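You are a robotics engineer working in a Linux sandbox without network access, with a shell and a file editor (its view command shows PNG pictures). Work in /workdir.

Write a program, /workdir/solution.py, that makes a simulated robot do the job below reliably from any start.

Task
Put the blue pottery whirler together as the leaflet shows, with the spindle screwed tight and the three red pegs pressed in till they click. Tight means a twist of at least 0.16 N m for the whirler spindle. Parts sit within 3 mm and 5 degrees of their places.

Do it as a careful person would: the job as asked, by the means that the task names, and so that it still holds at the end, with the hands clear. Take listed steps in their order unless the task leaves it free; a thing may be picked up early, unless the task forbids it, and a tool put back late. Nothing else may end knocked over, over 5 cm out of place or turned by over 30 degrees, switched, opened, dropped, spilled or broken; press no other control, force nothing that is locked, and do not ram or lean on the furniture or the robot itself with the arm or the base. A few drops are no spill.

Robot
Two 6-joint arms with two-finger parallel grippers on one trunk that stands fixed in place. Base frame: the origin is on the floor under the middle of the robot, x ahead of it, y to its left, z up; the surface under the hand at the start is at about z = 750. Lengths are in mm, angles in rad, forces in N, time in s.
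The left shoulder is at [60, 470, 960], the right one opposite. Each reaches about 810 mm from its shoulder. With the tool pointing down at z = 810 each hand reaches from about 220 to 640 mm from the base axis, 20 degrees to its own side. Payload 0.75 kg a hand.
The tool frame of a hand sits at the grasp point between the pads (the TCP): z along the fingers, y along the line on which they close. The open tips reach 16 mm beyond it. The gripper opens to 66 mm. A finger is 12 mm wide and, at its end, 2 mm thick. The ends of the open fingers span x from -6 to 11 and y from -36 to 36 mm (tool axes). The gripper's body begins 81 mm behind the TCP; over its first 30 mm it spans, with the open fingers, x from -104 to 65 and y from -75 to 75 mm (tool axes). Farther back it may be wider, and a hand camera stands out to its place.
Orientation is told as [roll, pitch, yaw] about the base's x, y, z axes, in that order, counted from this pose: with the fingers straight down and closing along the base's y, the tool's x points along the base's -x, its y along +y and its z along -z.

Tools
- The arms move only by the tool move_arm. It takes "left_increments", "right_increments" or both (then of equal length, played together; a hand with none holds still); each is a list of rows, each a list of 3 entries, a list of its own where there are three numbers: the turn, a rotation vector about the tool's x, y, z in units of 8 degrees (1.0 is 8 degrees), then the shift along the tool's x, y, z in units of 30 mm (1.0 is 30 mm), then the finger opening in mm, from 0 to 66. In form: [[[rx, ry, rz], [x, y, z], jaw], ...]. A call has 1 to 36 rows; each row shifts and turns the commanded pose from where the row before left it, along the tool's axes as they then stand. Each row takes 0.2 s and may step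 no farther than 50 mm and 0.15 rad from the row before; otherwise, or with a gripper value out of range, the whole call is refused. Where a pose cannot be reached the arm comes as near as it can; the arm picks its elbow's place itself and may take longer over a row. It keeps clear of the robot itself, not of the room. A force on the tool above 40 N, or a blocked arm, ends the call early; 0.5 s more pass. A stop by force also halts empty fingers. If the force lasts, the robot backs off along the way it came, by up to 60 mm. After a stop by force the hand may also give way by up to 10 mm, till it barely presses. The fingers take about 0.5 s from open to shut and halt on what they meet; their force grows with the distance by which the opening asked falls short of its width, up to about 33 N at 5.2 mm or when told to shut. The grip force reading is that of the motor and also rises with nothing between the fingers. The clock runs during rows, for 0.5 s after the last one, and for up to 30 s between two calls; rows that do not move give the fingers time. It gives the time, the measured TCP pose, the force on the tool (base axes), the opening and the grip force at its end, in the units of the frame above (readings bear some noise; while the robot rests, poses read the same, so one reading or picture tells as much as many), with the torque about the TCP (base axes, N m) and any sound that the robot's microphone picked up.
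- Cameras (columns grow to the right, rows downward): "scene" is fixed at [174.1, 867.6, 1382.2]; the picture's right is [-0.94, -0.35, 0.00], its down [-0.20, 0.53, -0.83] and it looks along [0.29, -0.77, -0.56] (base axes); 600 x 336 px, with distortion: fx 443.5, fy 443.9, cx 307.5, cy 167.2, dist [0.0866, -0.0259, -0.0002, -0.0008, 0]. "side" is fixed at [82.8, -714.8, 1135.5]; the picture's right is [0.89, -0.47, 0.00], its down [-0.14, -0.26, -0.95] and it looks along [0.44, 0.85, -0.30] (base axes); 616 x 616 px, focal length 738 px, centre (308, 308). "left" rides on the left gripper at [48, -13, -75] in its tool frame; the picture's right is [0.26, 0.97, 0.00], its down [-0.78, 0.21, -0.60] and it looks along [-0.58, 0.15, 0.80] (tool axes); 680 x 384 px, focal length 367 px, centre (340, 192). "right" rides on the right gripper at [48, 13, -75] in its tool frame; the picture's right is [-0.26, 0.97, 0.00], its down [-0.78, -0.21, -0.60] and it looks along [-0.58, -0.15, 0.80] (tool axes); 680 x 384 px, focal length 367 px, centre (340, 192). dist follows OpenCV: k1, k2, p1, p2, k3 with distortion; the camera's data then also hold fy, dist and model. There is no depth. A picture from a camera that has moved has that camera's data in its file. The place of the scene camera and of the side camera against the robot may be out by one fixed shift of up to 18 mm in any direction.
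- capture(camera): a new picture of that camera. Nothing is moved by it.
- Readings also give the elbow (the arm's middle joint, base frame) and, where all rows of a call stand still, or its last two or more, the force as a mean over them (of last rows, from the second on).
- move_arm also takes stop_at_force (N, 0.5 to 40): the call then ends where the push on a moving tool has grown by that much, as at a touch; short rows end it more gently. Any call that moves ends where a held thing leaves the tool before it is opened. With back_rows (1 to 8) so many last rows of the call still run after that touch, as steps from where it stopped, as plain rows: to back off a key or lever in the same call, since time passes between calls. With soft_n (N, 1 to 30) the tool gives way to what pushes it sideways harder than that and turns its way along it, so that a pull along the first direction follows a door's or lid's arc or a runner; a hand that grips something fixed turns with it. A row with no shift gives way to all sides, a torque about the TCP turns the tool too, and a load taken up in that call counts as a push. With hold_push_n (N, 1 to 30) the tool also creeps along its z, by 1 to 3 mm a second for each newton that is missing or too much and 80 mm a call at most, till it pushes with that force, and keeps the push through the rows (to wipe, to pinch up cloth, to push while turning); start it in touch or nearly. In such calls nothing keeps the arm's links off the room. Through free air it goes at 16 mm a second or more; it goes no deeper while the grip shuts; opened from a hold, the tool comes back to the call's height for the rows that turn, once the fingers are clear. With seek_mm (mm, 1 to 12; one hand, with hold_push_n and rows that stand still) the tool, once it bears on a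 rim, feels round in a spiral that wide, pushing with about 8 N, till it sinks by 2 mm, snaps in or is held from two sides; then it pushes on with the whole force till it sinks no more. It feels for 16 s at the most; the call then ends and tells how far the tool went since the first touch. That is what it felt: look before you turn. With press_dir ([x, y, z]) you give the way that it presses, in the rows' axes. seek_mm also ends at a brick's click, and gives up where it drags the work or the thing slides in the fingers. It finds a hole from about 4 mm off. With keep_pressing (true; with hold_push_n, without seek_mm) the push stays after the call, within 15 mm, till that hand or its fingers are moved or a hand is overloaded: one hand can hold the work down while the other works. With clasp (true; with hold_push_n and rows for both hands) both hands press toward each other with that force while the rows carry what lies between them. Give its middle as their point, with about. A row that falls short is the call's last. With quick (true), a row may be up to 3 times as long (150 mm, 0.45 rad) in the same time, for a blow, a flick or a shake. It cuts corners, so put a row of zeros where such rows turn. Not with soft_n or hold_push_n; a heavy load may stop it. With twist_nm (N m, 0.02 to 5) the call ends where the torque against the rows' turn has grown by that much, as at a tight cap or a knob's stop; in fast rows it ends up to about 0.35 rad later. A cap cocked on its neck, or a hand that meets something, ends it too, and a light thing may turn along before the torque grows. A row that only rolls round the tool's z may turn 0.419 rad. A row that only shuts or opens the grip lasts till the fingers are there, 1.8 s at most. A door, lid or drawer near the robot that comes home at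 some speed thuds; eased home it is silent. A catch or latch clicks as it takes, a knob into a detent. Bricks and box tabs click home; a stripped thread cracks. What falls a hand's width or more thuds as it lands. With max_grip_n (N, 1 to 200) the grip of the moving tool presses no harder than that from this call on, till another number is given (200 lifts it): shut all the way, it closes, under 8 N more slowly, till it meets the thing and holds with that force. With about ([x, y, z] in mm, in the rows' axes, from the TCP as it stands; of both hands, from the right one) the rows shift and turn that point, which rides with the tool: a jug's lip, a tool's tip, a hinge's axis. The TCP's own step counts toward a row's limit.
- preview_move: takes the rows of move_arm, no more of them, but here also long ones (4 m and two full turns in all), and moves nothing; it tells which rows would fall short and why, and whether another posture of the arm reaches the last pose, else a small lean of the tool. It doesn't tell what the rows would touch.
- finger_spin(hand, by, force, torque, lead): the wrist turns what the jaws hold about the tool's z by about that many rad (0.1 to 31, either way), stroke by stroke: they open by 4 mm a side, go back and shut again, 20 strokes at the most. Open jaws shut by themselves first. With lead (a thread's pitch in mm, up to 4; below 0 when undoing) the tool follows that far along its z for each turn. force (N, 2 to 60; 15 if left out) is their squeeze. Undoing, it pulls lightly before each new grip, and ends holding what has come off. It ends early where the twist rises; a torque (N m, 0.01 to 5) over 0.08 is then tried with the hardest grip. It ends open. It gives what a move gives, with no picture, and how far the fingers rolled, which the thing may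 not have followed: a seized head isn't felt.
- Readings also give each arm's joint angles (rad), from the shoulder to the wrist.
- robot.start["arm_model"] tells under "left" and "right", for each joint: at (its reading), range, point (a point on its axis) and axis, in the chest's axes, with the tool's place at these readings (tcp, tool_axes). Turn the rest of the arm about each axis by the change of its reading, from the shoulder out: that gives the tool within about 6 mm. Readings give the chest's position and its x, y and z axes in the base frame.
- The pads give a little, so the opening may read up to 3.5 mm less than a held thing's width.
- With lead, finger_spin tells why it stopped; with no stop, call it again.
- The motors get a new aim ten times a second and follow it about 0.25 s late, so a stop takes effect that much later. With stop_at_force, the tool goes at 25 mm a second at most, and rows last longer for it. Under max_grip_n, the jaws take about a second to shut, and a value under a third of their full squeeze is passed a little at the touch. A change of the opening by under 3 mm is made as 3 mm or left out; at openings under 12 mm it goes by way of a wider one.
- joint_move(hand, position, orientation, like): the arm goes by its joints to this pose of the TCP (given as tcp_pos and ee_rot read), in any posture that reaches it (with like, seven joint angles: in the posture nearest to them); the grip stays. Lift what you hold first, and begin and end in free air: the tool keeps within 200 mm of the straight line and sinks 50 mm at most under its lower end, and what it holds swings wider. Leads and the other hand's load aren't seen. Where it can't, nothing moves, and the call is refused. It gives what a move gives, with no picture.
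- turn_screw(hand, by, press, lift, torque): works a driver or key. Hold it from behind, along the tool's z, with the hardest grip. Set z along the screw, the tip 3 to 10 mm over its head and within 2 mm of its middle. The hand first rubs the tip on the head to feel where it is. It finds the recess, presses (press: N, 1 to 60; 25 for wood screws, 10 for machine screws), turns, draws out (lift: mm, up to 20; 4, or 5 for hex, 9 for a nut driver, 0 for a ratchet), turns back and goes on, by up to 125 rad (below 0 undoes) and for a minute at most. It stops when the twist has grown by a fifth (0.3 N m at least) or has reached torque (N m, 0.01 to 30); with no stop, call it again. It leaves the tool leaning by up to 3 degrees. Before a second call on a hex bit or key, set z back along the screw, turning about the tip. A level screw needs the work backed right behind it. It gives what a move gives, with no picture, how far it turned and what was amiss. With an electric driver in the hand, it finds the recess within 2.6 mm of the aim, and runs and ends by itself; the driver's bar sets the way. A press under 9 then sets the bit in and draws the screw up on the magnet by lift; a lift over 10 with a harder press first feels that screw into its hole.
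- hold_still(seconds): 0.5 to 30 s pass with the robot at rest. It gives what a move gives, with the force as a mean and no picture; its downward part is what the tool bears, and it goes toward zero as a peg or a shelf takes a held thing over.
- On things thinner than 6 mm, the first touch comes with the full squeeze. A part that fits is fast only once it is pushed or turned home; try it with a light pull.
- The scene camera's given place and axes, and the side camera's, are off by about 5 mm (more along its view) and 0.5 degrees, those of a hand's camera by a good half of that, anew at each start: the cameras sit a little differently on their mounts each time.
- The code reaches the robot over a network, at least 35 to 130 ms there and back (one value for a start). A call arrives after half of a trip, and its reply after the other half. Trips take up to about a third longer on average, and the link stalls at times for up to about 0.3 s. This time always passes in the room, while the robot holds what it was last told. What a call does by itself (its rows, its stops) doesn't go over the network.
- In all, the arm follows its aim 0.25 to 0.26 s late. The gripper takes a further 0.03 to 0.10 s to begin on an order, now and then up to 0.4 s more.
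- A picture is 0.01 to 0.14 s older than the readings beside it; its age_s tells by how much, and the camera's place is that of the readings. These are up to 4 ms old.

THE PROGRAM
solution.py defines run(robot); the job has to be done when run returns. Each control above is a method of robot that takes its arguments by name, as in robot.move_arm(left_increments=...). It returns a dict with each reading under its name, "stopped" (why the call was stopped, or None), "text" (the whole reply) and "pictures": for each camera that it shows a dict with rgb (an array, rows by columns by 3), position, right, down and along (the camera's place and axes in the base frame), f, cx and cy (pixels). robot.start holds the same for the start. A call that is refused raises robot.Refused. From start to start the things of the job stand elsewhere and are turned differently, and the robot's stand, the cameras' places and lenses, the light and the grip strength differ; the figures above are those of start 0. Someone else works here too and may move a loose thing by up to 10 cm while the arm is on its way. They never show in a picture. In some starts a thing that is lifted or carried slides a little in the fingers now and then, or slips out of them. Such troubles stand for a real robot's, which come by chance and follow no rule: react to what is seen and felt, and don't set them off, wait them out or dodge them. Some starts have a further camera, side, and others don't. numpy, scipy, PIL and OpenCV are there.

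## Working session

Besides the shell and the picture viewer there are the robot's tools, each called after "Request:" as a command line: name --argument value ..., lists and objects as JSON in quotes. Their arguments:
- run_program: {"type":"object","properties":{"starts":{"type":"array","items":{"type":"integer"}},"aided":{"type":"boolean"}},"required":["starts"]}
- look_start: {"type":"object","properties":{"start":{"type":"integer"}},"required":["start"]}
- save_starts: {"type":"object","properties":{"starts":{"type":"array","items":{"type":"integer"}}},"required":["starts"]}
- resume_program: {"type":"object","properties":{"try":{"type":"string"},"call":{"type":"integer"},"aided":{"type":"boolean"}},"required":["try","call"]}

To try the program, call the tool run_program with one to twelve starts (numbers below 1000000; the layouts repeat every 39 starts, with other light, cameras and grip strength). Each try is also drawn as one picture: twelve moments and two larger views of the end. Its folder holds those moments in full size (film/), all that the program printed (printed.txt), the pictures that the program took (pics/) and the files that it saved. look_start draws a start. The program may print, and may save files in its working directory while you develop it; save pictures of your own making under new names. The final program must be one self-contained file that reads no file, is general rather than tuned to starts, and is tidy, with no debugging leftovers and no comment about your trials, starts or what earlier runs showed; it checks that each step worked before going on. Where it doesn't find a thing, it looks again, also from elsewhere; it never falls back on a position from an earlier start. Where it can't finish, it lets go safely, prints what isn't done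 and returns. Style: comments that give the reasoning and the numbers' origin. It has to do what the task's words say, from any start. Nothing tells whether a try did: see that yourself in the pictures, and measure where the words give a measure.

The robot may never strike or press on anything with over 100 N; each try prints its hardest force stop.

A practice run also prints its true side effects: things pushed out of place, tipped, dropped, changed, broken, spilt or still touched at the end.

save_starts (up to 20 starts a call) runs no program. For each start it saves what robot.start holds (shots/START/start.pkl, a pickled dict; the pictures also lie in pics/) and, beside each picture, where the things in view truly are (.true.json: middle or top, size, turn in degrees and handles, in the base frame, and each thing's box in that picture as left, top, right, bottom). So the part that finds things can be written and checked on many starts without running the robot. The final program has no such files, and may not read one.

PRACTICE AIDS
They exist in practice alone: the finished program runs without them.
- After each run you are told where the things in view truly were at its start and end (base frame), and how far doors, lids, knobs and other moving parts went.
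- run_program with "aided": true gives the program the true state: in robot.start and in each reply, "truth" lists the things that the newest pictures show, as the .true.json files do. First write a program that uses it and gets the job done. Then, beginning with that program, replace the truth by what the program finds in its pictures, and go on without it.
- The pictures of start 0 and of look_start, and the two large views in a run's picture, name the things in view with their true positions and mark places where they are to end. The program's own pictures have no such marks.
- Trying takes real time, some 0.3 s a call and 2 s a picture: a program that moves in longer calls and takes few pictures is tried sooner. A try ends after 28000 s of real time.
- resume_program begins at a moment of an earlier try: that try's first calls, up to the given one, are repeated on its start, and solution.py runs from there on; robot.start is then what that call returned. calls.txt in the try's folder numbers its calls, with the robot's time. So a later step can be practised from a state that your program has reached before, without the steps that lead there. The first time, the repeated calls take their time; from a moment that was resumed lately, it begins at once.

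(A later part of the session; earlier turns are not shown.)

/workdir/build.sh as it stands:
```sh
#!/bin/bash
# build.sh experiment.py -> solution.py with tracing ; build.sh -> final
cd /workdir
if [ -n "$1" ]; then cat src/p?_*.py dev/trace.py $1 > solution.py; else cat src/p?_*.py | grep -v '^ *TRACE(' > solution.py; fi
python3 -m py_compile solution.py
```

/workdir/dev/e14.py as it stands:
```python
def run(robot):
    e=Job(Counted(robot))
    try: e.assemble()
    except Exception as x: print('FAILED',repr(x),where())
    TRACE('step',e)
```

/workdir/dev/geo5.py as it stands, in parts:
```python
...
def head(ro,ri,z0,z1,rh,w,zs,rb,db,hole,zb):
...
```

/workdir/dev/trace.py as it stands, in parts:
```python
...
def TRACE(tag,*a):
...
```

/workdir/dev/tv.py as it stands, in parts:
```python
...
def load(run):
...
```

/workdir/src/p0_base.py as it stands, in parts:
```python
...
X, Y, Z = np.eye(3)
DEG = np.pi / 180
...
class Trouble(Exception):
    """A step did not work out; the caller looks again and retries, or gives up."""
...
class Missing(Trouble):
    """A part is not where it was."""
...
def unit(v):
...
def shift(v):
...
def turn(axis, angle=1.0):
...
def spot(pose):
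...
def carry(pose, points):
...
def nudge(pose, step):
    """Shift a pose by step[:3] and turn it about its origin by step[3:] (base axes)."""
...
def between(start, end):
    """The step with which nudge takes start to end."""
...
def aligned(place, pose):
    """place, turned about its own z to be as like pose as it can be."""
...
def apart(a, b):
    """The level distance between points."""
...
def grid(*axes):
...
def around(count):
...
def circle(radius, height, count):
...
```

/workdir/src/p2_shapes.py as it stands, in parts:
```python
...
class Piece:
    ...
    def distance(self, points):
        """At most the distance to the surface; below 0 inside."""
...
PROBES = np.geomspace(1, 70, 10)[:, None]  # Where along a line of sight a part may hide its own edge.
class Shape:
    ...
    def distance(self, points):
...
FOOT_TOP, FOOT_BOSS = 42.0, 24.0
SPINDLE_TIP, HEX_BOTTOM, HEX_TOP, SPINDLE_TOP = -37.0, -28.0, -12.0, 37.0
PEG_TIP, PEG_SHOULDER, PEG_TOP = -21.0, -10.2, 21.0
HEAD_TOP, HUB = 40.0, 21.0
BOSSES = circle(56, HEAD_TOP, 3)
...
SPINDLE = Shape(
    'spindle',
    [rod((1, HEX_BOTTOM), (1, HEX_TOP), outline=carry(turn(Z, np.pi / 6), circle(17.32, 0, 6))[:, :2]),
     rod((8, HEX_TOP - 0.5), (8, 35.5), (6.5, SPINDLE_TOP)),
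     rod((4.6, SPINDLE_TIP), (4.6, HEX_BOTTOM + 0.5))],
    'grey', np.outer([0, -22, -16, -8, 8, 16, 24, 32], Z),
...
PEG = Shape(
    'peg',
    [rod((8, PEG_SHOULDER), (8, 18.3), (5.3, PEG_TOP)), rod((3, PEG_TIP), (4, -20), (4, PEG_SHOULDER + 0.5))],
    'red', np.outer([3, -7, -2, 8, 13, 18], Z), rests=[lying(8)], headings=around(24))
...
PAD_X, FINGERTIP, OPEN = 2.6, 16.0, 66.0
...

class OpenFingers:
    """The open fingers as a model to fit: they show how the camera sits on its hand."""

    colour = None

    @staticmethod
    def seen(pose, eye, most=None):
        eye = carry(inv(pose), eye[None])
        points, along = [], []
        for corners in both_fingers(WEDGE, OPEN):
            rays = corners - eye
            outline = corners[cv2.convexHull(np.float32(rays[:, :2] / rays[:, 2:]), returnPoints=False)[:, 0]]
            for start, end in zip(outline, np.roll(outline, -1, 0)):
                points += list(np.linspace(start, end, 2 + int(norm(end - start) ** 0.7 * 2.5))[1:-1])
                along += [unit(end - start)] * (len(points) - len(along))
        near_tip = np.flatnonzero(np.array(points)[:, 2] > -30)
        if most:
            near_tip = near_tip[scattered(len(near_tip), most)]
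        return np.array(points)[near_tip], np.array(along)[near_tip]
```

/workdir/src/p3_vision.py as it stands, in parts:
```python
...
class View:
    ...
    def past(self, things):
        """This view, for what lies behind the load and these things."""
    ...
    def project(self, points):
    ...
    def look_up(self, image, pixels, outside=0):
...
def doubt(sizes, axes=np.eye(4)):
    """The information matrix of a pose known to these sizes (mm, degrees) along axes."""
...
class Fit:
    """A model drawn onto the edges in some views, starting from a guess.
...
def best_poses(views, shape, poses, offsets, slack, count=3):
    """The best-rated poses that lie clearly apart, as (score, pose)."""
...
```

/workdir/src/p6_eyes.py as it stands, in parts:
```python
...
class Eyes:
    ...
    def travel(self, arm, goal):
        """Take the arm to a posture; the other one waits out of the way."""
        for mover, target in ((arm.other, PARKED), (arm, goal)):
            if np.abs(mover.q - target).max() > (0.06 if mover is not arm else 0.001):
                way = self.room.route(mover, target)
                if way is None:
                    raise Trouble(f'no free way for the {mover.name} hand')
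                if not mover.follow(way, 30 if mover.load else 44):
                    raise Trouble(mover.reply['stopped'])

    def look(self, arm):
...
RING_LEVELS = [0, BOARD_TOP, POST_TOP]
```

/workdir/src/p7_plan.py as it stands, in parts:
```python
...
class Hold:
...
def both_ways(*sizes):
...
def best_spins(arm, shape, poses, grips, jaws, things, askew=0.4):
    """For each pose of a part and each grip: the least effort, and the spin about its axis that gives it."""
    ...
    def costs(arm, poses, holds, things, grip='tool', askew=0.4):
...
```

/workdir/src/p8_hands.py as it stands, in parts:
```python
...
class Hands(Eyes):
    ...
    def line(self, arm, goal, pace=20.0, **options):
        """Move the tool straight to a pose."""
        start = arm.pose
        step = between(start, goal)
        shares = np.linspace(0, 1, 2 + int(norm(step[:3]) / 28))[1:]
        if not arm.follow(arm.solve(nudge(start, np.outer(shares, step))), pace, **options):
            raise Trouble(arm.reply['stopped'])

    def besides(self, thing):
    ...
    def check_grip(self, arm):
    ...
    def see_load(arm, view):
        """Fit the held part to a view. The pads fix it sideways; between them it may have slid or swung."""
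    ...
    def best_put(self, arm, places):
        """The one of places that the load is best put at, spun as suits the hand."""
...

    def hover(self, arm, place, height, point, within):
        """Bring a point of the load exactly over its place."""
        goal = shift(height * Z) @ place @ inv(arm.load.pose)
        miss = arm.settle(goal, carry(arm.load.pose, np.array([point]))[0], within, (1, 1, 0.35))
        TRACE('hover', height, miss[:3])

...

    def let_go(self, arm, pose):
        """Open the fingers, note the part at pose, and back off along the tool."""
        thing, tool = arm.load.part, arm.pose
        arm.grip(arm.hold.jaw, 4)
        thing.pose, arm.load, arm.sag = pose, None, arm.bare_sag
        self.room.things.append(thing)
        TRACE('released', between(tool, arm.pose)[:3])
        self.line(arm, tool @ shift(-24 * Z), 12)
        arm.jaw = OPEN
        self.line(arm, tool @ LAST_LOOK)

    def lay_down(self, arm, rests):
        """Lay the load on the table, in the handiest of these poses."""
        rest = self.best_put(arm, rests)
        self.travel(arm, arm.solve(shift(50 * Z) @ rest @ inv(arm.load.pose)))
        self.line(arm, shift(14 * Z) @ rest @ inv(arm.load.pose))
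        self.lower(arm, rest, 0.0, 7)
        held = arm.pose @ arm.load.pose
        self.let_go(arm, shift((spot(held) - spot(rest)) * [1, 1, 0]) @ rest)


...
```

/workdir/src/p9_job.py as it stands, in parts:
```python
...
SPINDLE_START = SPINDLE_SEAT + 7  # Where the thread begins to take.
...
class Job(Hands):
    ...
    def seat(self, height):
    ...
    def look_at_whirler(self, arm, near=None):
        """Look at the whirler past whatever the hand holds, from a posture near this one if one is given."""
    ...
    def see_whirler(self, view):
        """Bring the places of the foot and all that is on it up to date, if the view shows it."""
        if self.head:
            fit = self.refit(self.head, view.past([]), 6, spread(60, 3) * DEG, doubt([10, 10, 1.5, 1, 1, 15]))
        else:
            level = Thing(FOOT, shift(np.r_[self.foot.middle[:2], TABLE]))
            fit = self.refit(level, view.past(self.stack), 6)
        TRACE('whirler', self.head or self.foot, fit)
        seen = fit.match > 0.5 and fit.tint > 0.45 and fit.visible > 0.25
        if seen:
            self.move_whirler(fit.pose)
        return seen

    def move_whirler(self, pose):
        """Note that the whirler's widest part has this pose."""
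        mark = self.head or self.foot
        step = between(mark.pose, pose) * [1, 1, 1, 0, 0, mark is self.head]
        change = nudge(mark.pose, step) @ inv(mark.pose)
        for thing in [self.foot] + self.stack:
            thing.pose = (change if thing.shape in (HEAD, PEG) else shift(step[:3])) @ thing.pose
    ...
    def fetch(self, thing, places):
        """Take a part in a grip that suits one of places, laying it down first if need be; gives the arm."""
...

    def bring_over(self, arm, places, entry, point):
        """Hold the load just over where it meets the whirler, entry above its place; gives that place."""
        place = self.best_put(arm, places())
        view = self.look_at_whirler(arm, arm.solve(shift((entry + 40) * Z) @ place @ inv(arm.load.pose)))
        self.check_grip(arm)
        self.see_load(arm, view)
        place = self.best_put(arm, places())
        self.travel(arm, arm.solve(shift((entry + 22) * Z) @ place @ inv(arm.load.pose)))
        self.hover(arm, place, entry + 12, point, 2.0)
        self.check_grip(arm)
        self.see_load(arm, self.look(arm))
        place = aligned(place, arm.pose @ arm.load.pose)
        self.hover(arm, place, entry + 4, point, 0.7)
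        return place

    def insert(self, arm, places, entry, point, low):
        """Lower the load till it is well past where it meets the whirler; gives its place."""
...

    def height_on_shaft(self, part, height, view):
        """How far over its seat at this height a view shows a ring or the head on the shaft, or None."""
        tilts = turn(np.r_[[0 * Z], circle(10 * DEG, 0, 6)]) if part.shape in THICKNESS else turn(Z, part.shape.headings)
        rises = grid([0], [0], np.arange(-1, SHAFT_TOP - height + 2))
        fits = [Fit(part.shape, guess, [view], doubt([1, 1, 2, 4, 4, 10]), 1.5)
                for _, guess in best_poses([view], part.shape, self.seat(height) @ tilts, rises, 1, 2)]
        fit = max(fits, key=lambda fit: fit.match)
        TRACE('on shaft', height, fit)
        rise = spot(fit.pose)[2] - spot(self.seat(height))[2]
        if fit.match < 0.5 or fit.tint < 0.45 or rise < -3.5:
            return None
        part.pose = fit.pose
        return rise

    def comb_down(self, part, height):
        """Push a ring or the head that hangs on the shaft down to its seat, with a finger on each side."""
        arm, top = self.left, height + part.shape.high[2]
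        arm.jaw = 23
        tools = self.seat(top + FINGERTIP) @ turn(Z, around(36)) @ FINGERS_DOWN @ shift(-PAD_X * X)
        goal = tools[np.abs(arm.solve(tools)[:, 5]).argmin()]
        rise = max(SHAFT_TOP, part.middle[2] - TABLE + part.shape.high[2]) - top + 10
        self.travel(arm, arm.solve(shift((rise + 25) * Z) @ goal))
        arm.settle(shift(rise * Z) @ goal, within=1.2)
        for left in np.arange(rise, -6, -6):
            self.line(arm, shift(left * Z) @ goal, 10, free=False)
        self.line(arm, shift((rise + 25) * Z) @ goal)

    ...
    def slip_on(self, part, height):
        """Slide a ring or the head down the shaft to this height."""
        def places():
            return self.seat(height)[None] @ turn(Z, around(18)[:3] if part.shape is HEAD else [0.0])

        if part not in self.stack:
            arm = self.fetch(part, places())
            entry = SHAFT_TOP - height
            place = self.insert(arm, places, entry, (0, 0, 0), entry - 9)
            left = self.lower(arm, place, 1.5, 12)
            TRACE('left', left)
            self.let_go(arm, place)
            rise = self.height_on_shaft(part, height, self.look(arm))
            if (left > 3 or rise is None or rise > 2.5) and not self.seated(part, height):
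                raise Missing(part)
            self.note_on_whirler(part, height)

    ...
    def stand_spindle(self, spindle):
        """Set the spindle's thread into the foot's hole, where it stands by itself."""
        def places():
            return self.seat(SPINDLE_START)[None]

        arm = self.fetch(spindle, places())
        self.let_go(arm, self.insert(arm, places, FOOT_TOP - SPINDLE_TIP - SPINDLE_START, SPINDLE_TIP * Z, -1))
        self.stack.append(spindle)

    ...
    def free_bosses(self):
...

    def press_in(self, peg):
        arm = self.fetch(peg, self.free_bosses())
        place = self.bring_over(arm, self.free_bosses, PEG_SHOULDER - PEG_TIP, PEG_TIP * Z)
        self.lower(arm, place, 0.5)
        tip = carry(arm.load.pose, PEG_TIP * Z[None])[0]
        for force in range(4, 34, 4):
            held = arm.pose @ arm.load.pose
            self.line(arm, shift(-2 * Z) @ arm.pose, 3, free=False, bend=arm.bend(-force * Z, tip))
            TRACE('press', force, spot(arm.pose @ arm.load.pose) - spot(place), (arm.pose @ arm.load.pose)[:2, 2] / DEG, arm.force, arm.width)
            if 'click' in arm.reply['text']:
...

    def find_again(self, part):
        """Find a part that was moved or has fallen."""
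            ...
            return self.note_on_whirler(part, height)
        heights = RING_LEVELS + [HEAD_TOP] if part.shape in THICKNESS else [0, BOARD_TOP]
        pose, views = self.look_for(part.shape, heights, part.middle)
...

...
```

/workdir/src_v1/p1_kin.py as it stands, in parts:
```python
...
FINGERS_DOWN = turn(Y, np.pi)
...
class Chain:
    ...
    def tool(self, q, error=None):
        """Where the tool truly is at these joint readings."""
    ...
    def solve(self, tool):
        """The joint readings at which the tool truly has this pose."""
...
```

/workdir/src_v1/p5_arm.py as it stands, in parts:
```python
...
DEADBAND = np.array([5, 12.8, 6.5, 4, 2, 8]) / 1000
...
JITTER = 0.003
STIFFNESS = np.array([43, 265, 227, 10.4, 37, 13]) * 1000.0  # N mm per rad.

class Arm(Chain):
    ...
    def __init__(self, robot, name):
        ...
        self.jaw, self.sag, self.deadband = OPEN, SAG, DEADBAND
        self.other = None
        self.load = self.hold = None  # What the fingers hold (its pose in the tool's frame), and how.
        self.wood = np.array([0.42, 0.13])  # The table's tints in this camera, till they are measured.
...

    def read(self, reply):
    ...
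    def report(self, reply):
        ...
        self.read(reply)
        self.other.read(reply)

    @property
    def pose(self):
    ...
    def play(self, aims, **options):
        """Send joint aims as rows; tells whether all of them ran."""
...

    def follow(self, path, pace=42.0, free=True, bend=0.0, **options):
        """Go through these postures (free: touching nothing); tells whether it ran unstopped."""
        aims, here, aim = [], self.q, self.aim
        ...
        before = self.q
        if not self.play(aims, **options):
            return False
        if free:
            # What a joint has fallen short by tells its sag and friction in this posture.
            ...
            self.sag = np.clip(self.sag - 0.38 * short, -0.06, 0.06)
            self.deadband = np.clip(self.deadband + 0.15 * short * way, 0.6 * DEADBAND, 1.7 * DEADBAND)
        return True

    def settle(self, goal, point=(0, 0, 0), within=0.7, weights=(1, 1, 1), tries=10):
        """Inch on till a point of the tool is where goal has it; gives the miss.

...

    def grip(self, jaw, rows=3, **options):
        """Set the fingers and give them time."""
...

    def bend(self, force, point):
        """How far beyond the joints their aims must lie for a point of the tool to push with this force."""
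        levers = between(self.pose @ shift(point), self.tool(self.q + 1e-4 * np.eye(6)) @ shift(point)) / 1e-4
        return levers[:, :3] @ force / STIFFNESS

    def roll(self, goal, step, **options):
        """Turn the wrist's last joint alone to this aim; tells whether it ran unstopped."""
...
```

```bash
cd /workdir && python3 - <<'E'
import pickle
L=pickle.load(open('/workdir/runs/020_start0/log.pkl','rb'))
print([repr(x[3]['heard']) for x in L if 'heard' in x[3]])
E
cat > dev/ed.py <<'E'
def sub(f,a,b,n=1):
    f='/workdir/src/'+[x for x in __import__('os').listdir('/workdir/src') if x.startswith(f)][0]
    s=open(f).read(); assert s.count(a)>=1,(f,a); assert n!=1 or s.count(a)==1,(f,a,s.count(a)); open(f,'w').write(s.replace(a,b))
def cut(f,a,b,new):
    f='/workdir/src/'+[x for x in __import__('os').listdir('/workdir/src') if x.startswith(f)][0]
    s=open(f).read();assert s.count(a)==1,(f,a,s.count(a));i=s.index(a);j=s.index(b,i) if b else len(s);open(f,'w').write(s[:i]+new+s[j:])
E
python3 - <<'E'
exec(open('/workdir/dev/ed.py').read())
sub('p5',"STIFFNESS = np.array([43, 265, 227, 10.4, 37, 13]) * 1000.0  # N mm per rad.","STIFFNESS = np.array([150, 265, 215, 50, 95, 15]) * 1000.0  # N mm per rad: motor torque against lag.")
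sub('p5',"        self.other = None\n","        self.other, self.clicks = None, 0\n")
sub('p5','''        self.other.read(reply)
''','''        self.other.read(reply)
        self.clicks += any(sound in str(reply.get('heard')) for sound in ('click', 'snap'))
''')
cut('p5','    def settle(','    def grip(','''    def levers(self, point):
        """For each joint, how a point of the tool shifts and turns per rad."""
        return between(self.pose @ shift(point), self.tool(self.q + 1e-4 * np.eye(6)) @ shift(point)) / 1e-4

    def arc(self, point):
        """How a point of the tool moves per mm of height when the shoulder alone moves."""
        way = self.levers(point)[1, :3]
        return way / way[2]

    def settle(self, goal, point=(0, 0, 0), within=0.7, tries=10, on_arc=False):
        """Inch on till a point of the tool is where goal has it (or on the shoulder's arc through there).

        Each joint that is moved adds its jitter, so only those are moved that
        gain more than they risk. A degree of turn counts as half a millimetre.
        """
        scale, tip = np.diag([1, 1, 1] + [0.5 / DEG] * 3), shift(point)
        if on_arc:
            scale[2, :3] = np.r_[-self.arc(point)[:2], 0.35]
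        for attempt in range(tries + 1):
            miss = between(self.pose @ tip, goal @ tip) @ scale
            if norm(miss) < within or attempt == tries:
                return miss
            levers, choices = (self.levers(point) @ scale).T, []
            for chosen in grid(*[(0, 1)] * 6)[1:]:
                steps = np.linalg.lstsq(levers * chosen, miss, rcond=0.02)[0]
                risk = (chosen * (JITTER * norm(levers, axis=0)) ** 2).sum()
                choices.append((norm(miss - levers @ steps) ** 2 + 0.4 * risk, steps))
            self.go([self.q + min(choices, key=lambda choice: choice[0])[1]], 15)

    def dip(self, point, depth):
        """Lower a point of the tool by the shoulder alone, whose jitter is nearly vertical."""
        self.go([self.q - np.eye(6)[1] * depth / self.levers(point)[1, 2]], 4, free=False)

''')
cut('p5','''        levers = between(self.pose @ shift(point), self.tool(self.q + 1e-4 * np.eye(6)) @ shift(point)) / 1e-4
        return levers''','    def roll(','''        return self.levers(point)[:, :3] @ force / STIFFNESS

''')
sub('p5','''    def follow(self, path, pace=42.0, free=True, bend=0.0, **options):
        """Go through these postures (free: touching nothing); tells whether it ran unstopped."""''','''    def go(self, path, pace, free=True, bend=0.0):
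        """Go through these postures (free: touching nothing)."""''')
sub('p5','''        if not self.play(aims, **options):
            return False
        if free:''','''        if not self.play(aims):
            raise Trouble(self.reply['stopped'])
        if free:''')
sub('p5','''1.7 * DEADBAND)
        return True
''','''1.7 * DEADBAND)
''')
sub('p6','''                if not mover.follow(way, 30 if mover.load else 44):
                    raise Trouble(mover.reply['stopped'])
''','''                mover.go(way, 30 if mover.load else 44)
''')
sub('p8','''        if not arm.follow(arm.solve(nudge(start, np.outer(shares, step))), pace, **options):
            raise Trouble(arm.reply['stopped'])
''','''        arm.go(arm.solve(nudge(start, np.outer(shares, step))), pace, **options)
''')
cut('p8','    def hover(','    def let_go(','''    def hover(self, arm, place, point, height, within):
        """Bring a point of the load to this height on the shoulder's arc that leads to where place has it."""
        point = carry(arm.load.pose, np.array([point]))[0]
        miss = arm.settle(shift(height * arm.arc(point)) @ place @ inv(arm.load.pose), point, within, on_arc=True)
        TRACE('hover', height, miss)

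    def lower(self, arm, place, low, step=4.0, point=None):
        """Step the load down till it is at low over its place or sinks no more; gives its height.

        With a point of the load, it goes along the shoulder's arc, else straight.
        """
        def height():
            return spot(arm.pose @ arm.load.pose)[2] - spot(place)[2]

        stalls = 0
        while height() > low and stalls < 3:
            before = height()
            # A stalled step is repeated a little longer, which pushes a few newtons harder.
            aim = max(before - step, low - 2) - 1.5 * stalls
            if point is None:
                self.line(arm, shift(aim * Z) @ place @ inv(arm.load.pose), 10, free=False)
            else:
                arm.dip(carry(arm.load.pose, np.array([point]))[0], before - aim)
            stalls = stalls + 1 if height() > before - 0.7 else 0
            TRACE('lower' if point is None else 'dip', spot(arm.pose @ arm.load.pose) - spot(place), arm.force, arm.width, arm)
        return height()

''')
sub('p8','''        rest = self.best_put(arm, rests)
''','''        try:
            rest = self.best_put(arm, rests)
        except Trouble:  # The fingertips reach below the part, so it has to fall the last bit.
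            rest = self.best_put(arm, shift(7 * Z) @ rests)
''')
sub('p8','''        held = arm.pose @ arm.load.pose
        self.let_go(arm, shift((spot(held) - spot(rest)) * [1, 1, 0]) @ rest)''','''        off = spot(arm.pose @ arm.load.pose) - spot(rest)
        self.let_go(arm, shift(np.r_[off[:2], spot(rests[0] - rest)[2]]) @ rest)''')
sub('p2','''class OpenFingers:''','''class Group:
    """Things that stand together, as one model to fit; its frame is that of the first."""

    colour = None

    def __init__(self, things):
        self.members = [(thing.shape, inv(things[0].pose) @ thing.pose) for thing in things]

    def seen(self, pose, eye, most=None):
        edges, inner_eye = [], carry(inv(pose), eye[None])
        for shape, place in self.members:
            points, along = shape.seen(pose @ place, eye)
            edges.append((carry(place, points), along @ place[:3, :3].T))
        points, along = (np.concatenate(column) for column in zip(*edges))
        probes = points[:, None] + unit(inner_eye - points)[:, None] * PROBES
        shows = np.all([shape.distance(carry(inv(place), probes)) > -0.5 for shape, place in self.members], (0, 2))
        return points[shows], along[shows]


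class OpenFingers:''')
cut('p9','    def bring_over(','    def height_on_shaft(','''    def insert(self, arm, places, entry, point):
        """Start the load into or onto the whirler, which its point meets entry above one of places.

        Gives that place, and how far the load has gone in.
        """
        for _ in range(3):
            place = self.best_put(arm, places())
            view = self.look_at_whirler(arm, arm.solve(shift((entry + 40) * Z) @ place @ inv(arm.load.pose)))
            self.check_grip(arm)
            self.see_load(arm, view)
            place = self.best_put(arm, places())
            self.travel(arm, arm.solve(shift((entry + 22) * Z) @ place @ inv(arm.load.pose)))
            self.hover(arm, shift(entry * Z) @ place, point, 10, 2.0)
            # One picture of both from here leaves out what the calibration has missed.
            view = self.look(arm)
            self.check_grip(arm)
            self.see_load(arm, view)
            mark = self.head or self.foot
            group = Group([mark] + [thing for thing in [self.foot] + self.stack if thing is not mark])
            fit = Fit(group, mark.pose, [view.past([])], doubt([1, 1, 0.7, 0.2, 0.2, 2 if self.head else 0.01]), 1.5)
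            TRACE('group', between(mark.pose, fit.pose) * [1, 1, 1, 57, 57, 57], fit.match, fit.visible)
            if fit.match > 0.4:
                place = fit.pose @ inv(mark.pose) @ place
            place = aligned(shift(spot(place)), arm.pose @ arm.load.pose)
            self.hover(arm, shift(entry * Z) @ place, point, 3, 0.6)
            depth = entry - self.lower(arm, place, entry - 4.5, 3.5, point)
            TRACE('inserted', entry, depth)
            if depth > (1 if arm.load.shape is SPINDLE else 2.5):
                return place, depth
            self.line(arm, shift(25 * Z) @ arm.pose, 12)
        raise Trouble(f'the {arm.load.shape.name} does not go into its place')

''')
sub('p9',"circle(10 * DEG, 0, 6)]) if","circle(10 * DEG, 0, 6), circle(21 * DEG, 0, 10)]) if")
sub('p9',"doubt([1, 1, 2, 4, 4, 10]), 1.5)","doubt([1.5, 1.5, 2, 4, 4, 10]), 2)")
sub('p9','''        tools = self.seat(top + FINGERTIP) @ turn(Z, around(36)) @ FINGERS_DOWN @ shift(-PAD_X * X)
''','''        # If it hangs askew, one finger has to meet its high side.
        across = np.arctan2(part.pose[1, 2], part.pose[0, 2]) + np.array([-0.5, 0.5]) * np.pi
        tools = self.seat(top + FINGERTIP) @ turn(Z, across) @ FINGERS_DOWN @ shift(-PAD_X * X)
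''')
sub('p9','''            place = self.insert(arm, places, entry, (0, 0, 0), entry - 9)
            left = self.lower(arm, place, 1.5, 12)
            TRACE('left', left)
            self.let_go(arm, place)
''','''            place, depth = self.insert(arm, places, entry, (0, 0, 0))
            # A ring that has swung in the pads would only be wedged tighter by more pushing.
            left = entry - depth if depth < 4.5 else self.lower(arm, place, entry - 9)
            if left < entry - 8:
                left = self.lower(arm, place, 2, 12)
            TRACE('left', left)
            self.let_go(arm, shift(left * Z) @ place)
''')
sub('p9',"self.let_go(arm, self.insert(arm, places, FOOT_TOP - SPINDLE_TIP - SPINDLE_START, SPINDLE_TIP * Z, -1))","self.let_go(arm, self.insert(arm, places, FOOT_TOP - SPINDLE_TIP - SPINDLE_START, SPINDLE_TIP * Z)[0])")
cut('p9','    def press_in(','    def find_again(','''    def press(self, arm, goal, point):
        """Push down toward goal with a point of the tool, harder and harder, till there is a click."""
        before = arm.clicks
        for force in range(6, 31, 3):  # The task's range for push fits.
            height = spot(arm.pose)[2] - spot(goal)[2]
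            if arm.clicks > before or height < -9:  # So deep, the fingers must be sliding.
                break
            self.line(arm, shift((height - 1.5) * Z) @ goal, 4, free=False, bend=arm.bend(-force * Z, point))
            TRACE('press', force, between(goal, arm.pose) * [1, 1, 1, 57, 57, 57], arm.force, arm.width, arm.clicks)
        self.line(arm, shift((spot(arm.pose) - spot(goal)) * Z) @ goal, 4, free=False)

    def press_on_top(self, peg):
        """Press a peg that stands in its hole with the shut fingertips."""
        place = shift(spot(peg.pose) + PEG_TOP * Z)
        # A tilted tip touches with its lower edge, so that edge is aimed.
        tilts = both_ways(0, 8, 16, 24)
        points = [np.array([PAD_X + 4.5 * np.sign(tilt), 0, FINGERTIP]) for tilt in tilts]
        grips = [FINGERS_DOWN @ turn(Y, -tilt * DEG) @ shift(-point) for tilt, point in zip(tilts, points)]
        arm = self.left
        (costs,), (spins,) = best_spins(arm, PEG, place[None], grips, [0] * len(grips), self.besides(peg))
        if np.isinf(costs.min()):
            raise Trouble('no way to press the peg')
        goal, point = place @ spins[costs.argmin()] @ grips[costs.argmin()], points[costs.argmin()]
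        self.travel(arm, arm.solve(shift(30 * Z) @ goal))
        arm.grip(0, 4)
        arm.settle(shift(6 * arm.arc(point)) @ goal, point, 0.8, on_arc=True)
        arm.dip(point, 7)
        self.press(arm, goal, point)
        self.line(arm, shift(35 * Z) @ goal)
        arm.grip(OPEN)

    def height_in_boss(self, peg, places, view):
        """How far over its home a view shows a peg in one of these bosses, or None."""
        fits = [Fit(PEG, best_poses([view], PEG, place[None], grid([0], [0], np.arange(-1, 9)), 1, 1)[0][1],
                    [view], doubt([1, 1, 2, 2, 2, 1]), 1.5) for place in places]
        fit, place = max(zip(fits, places), key=lambda pair: pair[0].match * pair[0].tint)
        TRACE('in boss', between(place, fit.pose)[:3], fit)
        if fit.match < 0.4 or fit.tint < 0.5:
            return None
        peg.pose = shift((spot(fit.pose) - spot(place)) * Z) @ place
        return spot(peg.pose)[2] - spot(place)[2]

    def press_in(self, peg):
        arm, clicks = self.left, self.left.clicks + self.right.clicks
        if peg not in self.stack:
            arm = self.fetch(peg, self.free_bosses())
            entry = PEG_SHOULDER - PEG_TIP
            place, _ = self.insert(arm, self.free_bosses, entry, PEG_TIP * Z)
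            self.lower(arm, place, 4.5)
            if self.left.clicks + self.right.clicks == clicks:
                self.press(arm, place @ inv(arm.load.pose), carry(arm.load.pose, PEG_TIP * Z[None])[0])
            self.let_go(arm, place)
            self.stack.append(peg)
        for presses in range(3):
            view = self.look_at_whirler(arm)
            homes = self.head.pose @ shift(BOSSES - PEG_SHOULDER * Z)
            rise = self.height_in_boss(peg, homes[[apart(spot(homes), peg.middle).argmin()]], view)
            if rise is None:
                raise Missing(peg)
            # Its click may have come in an earlier attempt; then it stays put under the full push.
            if rise < 2 and (presses or self.left.clicks + self.right.clicks > clicks):
                return
            self.press_on_top(peg)
            arm = self.left
        raise Trouble('the peg does not click')

''')
sub('p9','''        heights = RING_LEVELS + [HEAD_TOP]''','''        if part.shape is PEG and self.head and apart(part.middle, self.foot.middle) < 90:
            view = self.look_at_whirler(self.left)
            if self.height_in_boss(part, self.free_bosses(), view) is not None:
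                self.room.things.append(part)
                return self.stack.append(part)
        heights = RING_LEVELS + [HEAD_TOP]''')
sub('p9','''        if seen:
            self.move_whirler(fit.pose)
        return seen
''','''        if seen:
            self.move_whirler(fit.pose)
            # The head looks the same after a third of a turn, but for the pegs that are in.
            pegs = np.reshape([part.middle for part in self.stack if part.shape is PEG], (-1, 3))
            poses = fit.pose @ turn(Z, around(3))
            red = view.look_up(view.colour('red'), view.project(carry(poses @ inv(fit.pose), pegs)), 0.3).sum(1)
            if red.max() > red[0] + 0.8:
                self.move_whirler(poses[red.argmax()])
        return seen
''')
E
./build.sh dev/e14.py
```

```text
["'snap'"]
```

Request:
run_program --starts '[7,13,24]'

```text
start 7: the program ran to its end; ended at 812 s after 467 calls; force stops 0; side effects: none; picture: runs/021_start7/film.png
truly, at the start (base frame, mm): bearing washer middle [337.0, -121.0, 779.0], turned 82.0 degrees; ball ring middle [411.0, -131.0, 780.0], turned 82.0 degrees; bearing washer middle [486.0, -141.0, 779.0], turned 82.0 degrees; spoked whirler head middle [460.0, 312.0, 770.0], turned -83.0 degrees; whirler spindle middle [369.0, 10.0, 763.0], turned -86.0 degrees; centring peg middle [333.0, 69.0, 758.0], turned 86.0 degrees; centring peg middle [574.0, 95.0, 758.0], turned 145.0 degrees; centring peg middle [560.0, 37.0, 758.0], turned -50.0 degrees; whirler parts board middle [430.0, -103.0, 765.0], turned -98.0 degrees; cast whirler foot middle [460.0, 115.0, 771.0], turned -90.0 degrees
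truly, at the end (base frame, mm): bearing washer middle [459.0, 115.0, 826.0], turned 103.0 degrees; ball ring middle [459.0, 115.0, 819.0], turned 18.0 degrees; bearing washer middle [460.0, 116.0, 811.0], turned 171.0 degrees; spoked whirler head middle [459.0, 115.0, 850.0], turned -111.0 degrees; whirler spindle middle [459.0, 115.0, 821.0], turned 76.0 degrees; centring peg middle [416.0, 80.0, 880.0], turned 174.0 degrees; centring peg middle [450.0, 170.0, 880.0], turned 72.0 degrees; centring peg middle [511.0, 96.0, 880.0], turned 84.0 degrees

start 13: the program ran to its end; ended at 809 s after 457 calls; force stops 0; side effects: none; picture: runs/021_start13/film.png
truly, at the start (base frame, mm): bearing washer middle [396.0, -76.0, 779.0], turned 90.0 degrees; ball ring middle [471.0, -77.0, 780.0], turned 90.0 degrees; bearing washer middle [546.0, -77.0, 779.0], turned 90.0 degrees; spoked whirler head middle [438.0, 304.0, 770.0], turned -93.0 degrees; whirler spindle middle [304.0, 157.0, 763.0], turned 34.0 degrees; centring peg middle [640.0, -145.0, 758.0], turned 166.0 degrees; centring peg middle [281.0, 46.0, 758.0], turned -127.0 degrees; centring peg middle [594.0, 64.0, 758.0], turned -178.0 degrees; cast whirler foot middle [460.0, 115.0, 771.0], turned -90.0 degrees; whirler parts board middle [487.0, -47.0, 765.0], turned -90.0 degrees; leaflet middle [750.0, 205.0, 883.0], turned -87.0 degrees
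truly, at the end (base frame, mm): bearing washer middle [459.0, 116.0, 811.0], turned 108.0 degrees; ball ring middle [460.0, 116.0, 819.0], turned 18.0 degrees; bearing washer middle [460.0, 117.0, 826.0], turned 79.0 degrees; spoked whirler head middle [459.0, 117.0, 850.0], turned -165.0 degrees; whirler spindle middle [459.0, 116.0, 821.0], turned -72.0 degrees; centring peg middle [406.0, 132.0, 880.0], turned 66.0 degrees; centring peg middle [499.0, 156.0, 880.0], turned 47.0 degrees; centring peg middle [473.0, 63.0, 880.0], turned 84.0 degrees

start 24: the program ran to its end; ended at 990 s after 545 calls; force stops 0; side effects: none; picture: runs/021_start24/film.png
truly, at the start (base frame, mm): bearing washer middle [346.0, -83.0, 779.0], turned 82.0 degrees; ball ring middle [421.0, -94.0, 780.0], turned 82.0 degrees; bearing washer middle [495.0, -105.0, 779.0], turned 82.0 degrees; spoked whirler head middle [423.0, 320.0, 770.0], turned -126.0 degrees; whirler spindle middle [659.0, -173.0, 763.0], turned 152.0 degrees; centring peg middle [566.0, 134.0, 758.0], turned 178.0 degrees; centring peg middle [299.0, 171.0, 758.0], turned -162.0 degrees; centring peg middle [446.0, -159.0, 758.0], turned 3.0 degrees; whirler parts board middle [440.0, -67.0, 765.0], turned -98.0 degrees; cast whirler foot middle [460.0, 115.0, 771.0], turned -90.0 degrees
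truly, at the end (base frame, mm): bearing washer middle [461.0, 115.0, 826.0], turned 108.0 degrees; ball ring middle [461.0, 115.0, 819.0], turned 72.0 degrees; bearing washer middle [461.0, 115.0, 811.0], turned 32.0 degrees; spoked whirler head middle [461.0, 115.0, 850.0], turned -89.0 degrees; whirler spindle middle [461.0, 114.0, 821.0], turned -78.0 degrees; centring peg middle [516.0, 116.0, 880.0], turned 88.0 degrees; centring peg middle [432.0, 163.0, 880.0], turned 72.0 degrees; centring peg middle [434.0, 66.0, 880.0], turned -103.0 degrees
Trouble: the peg does not lie in the fingers as it should
Trouble: the peg is not where it was
```

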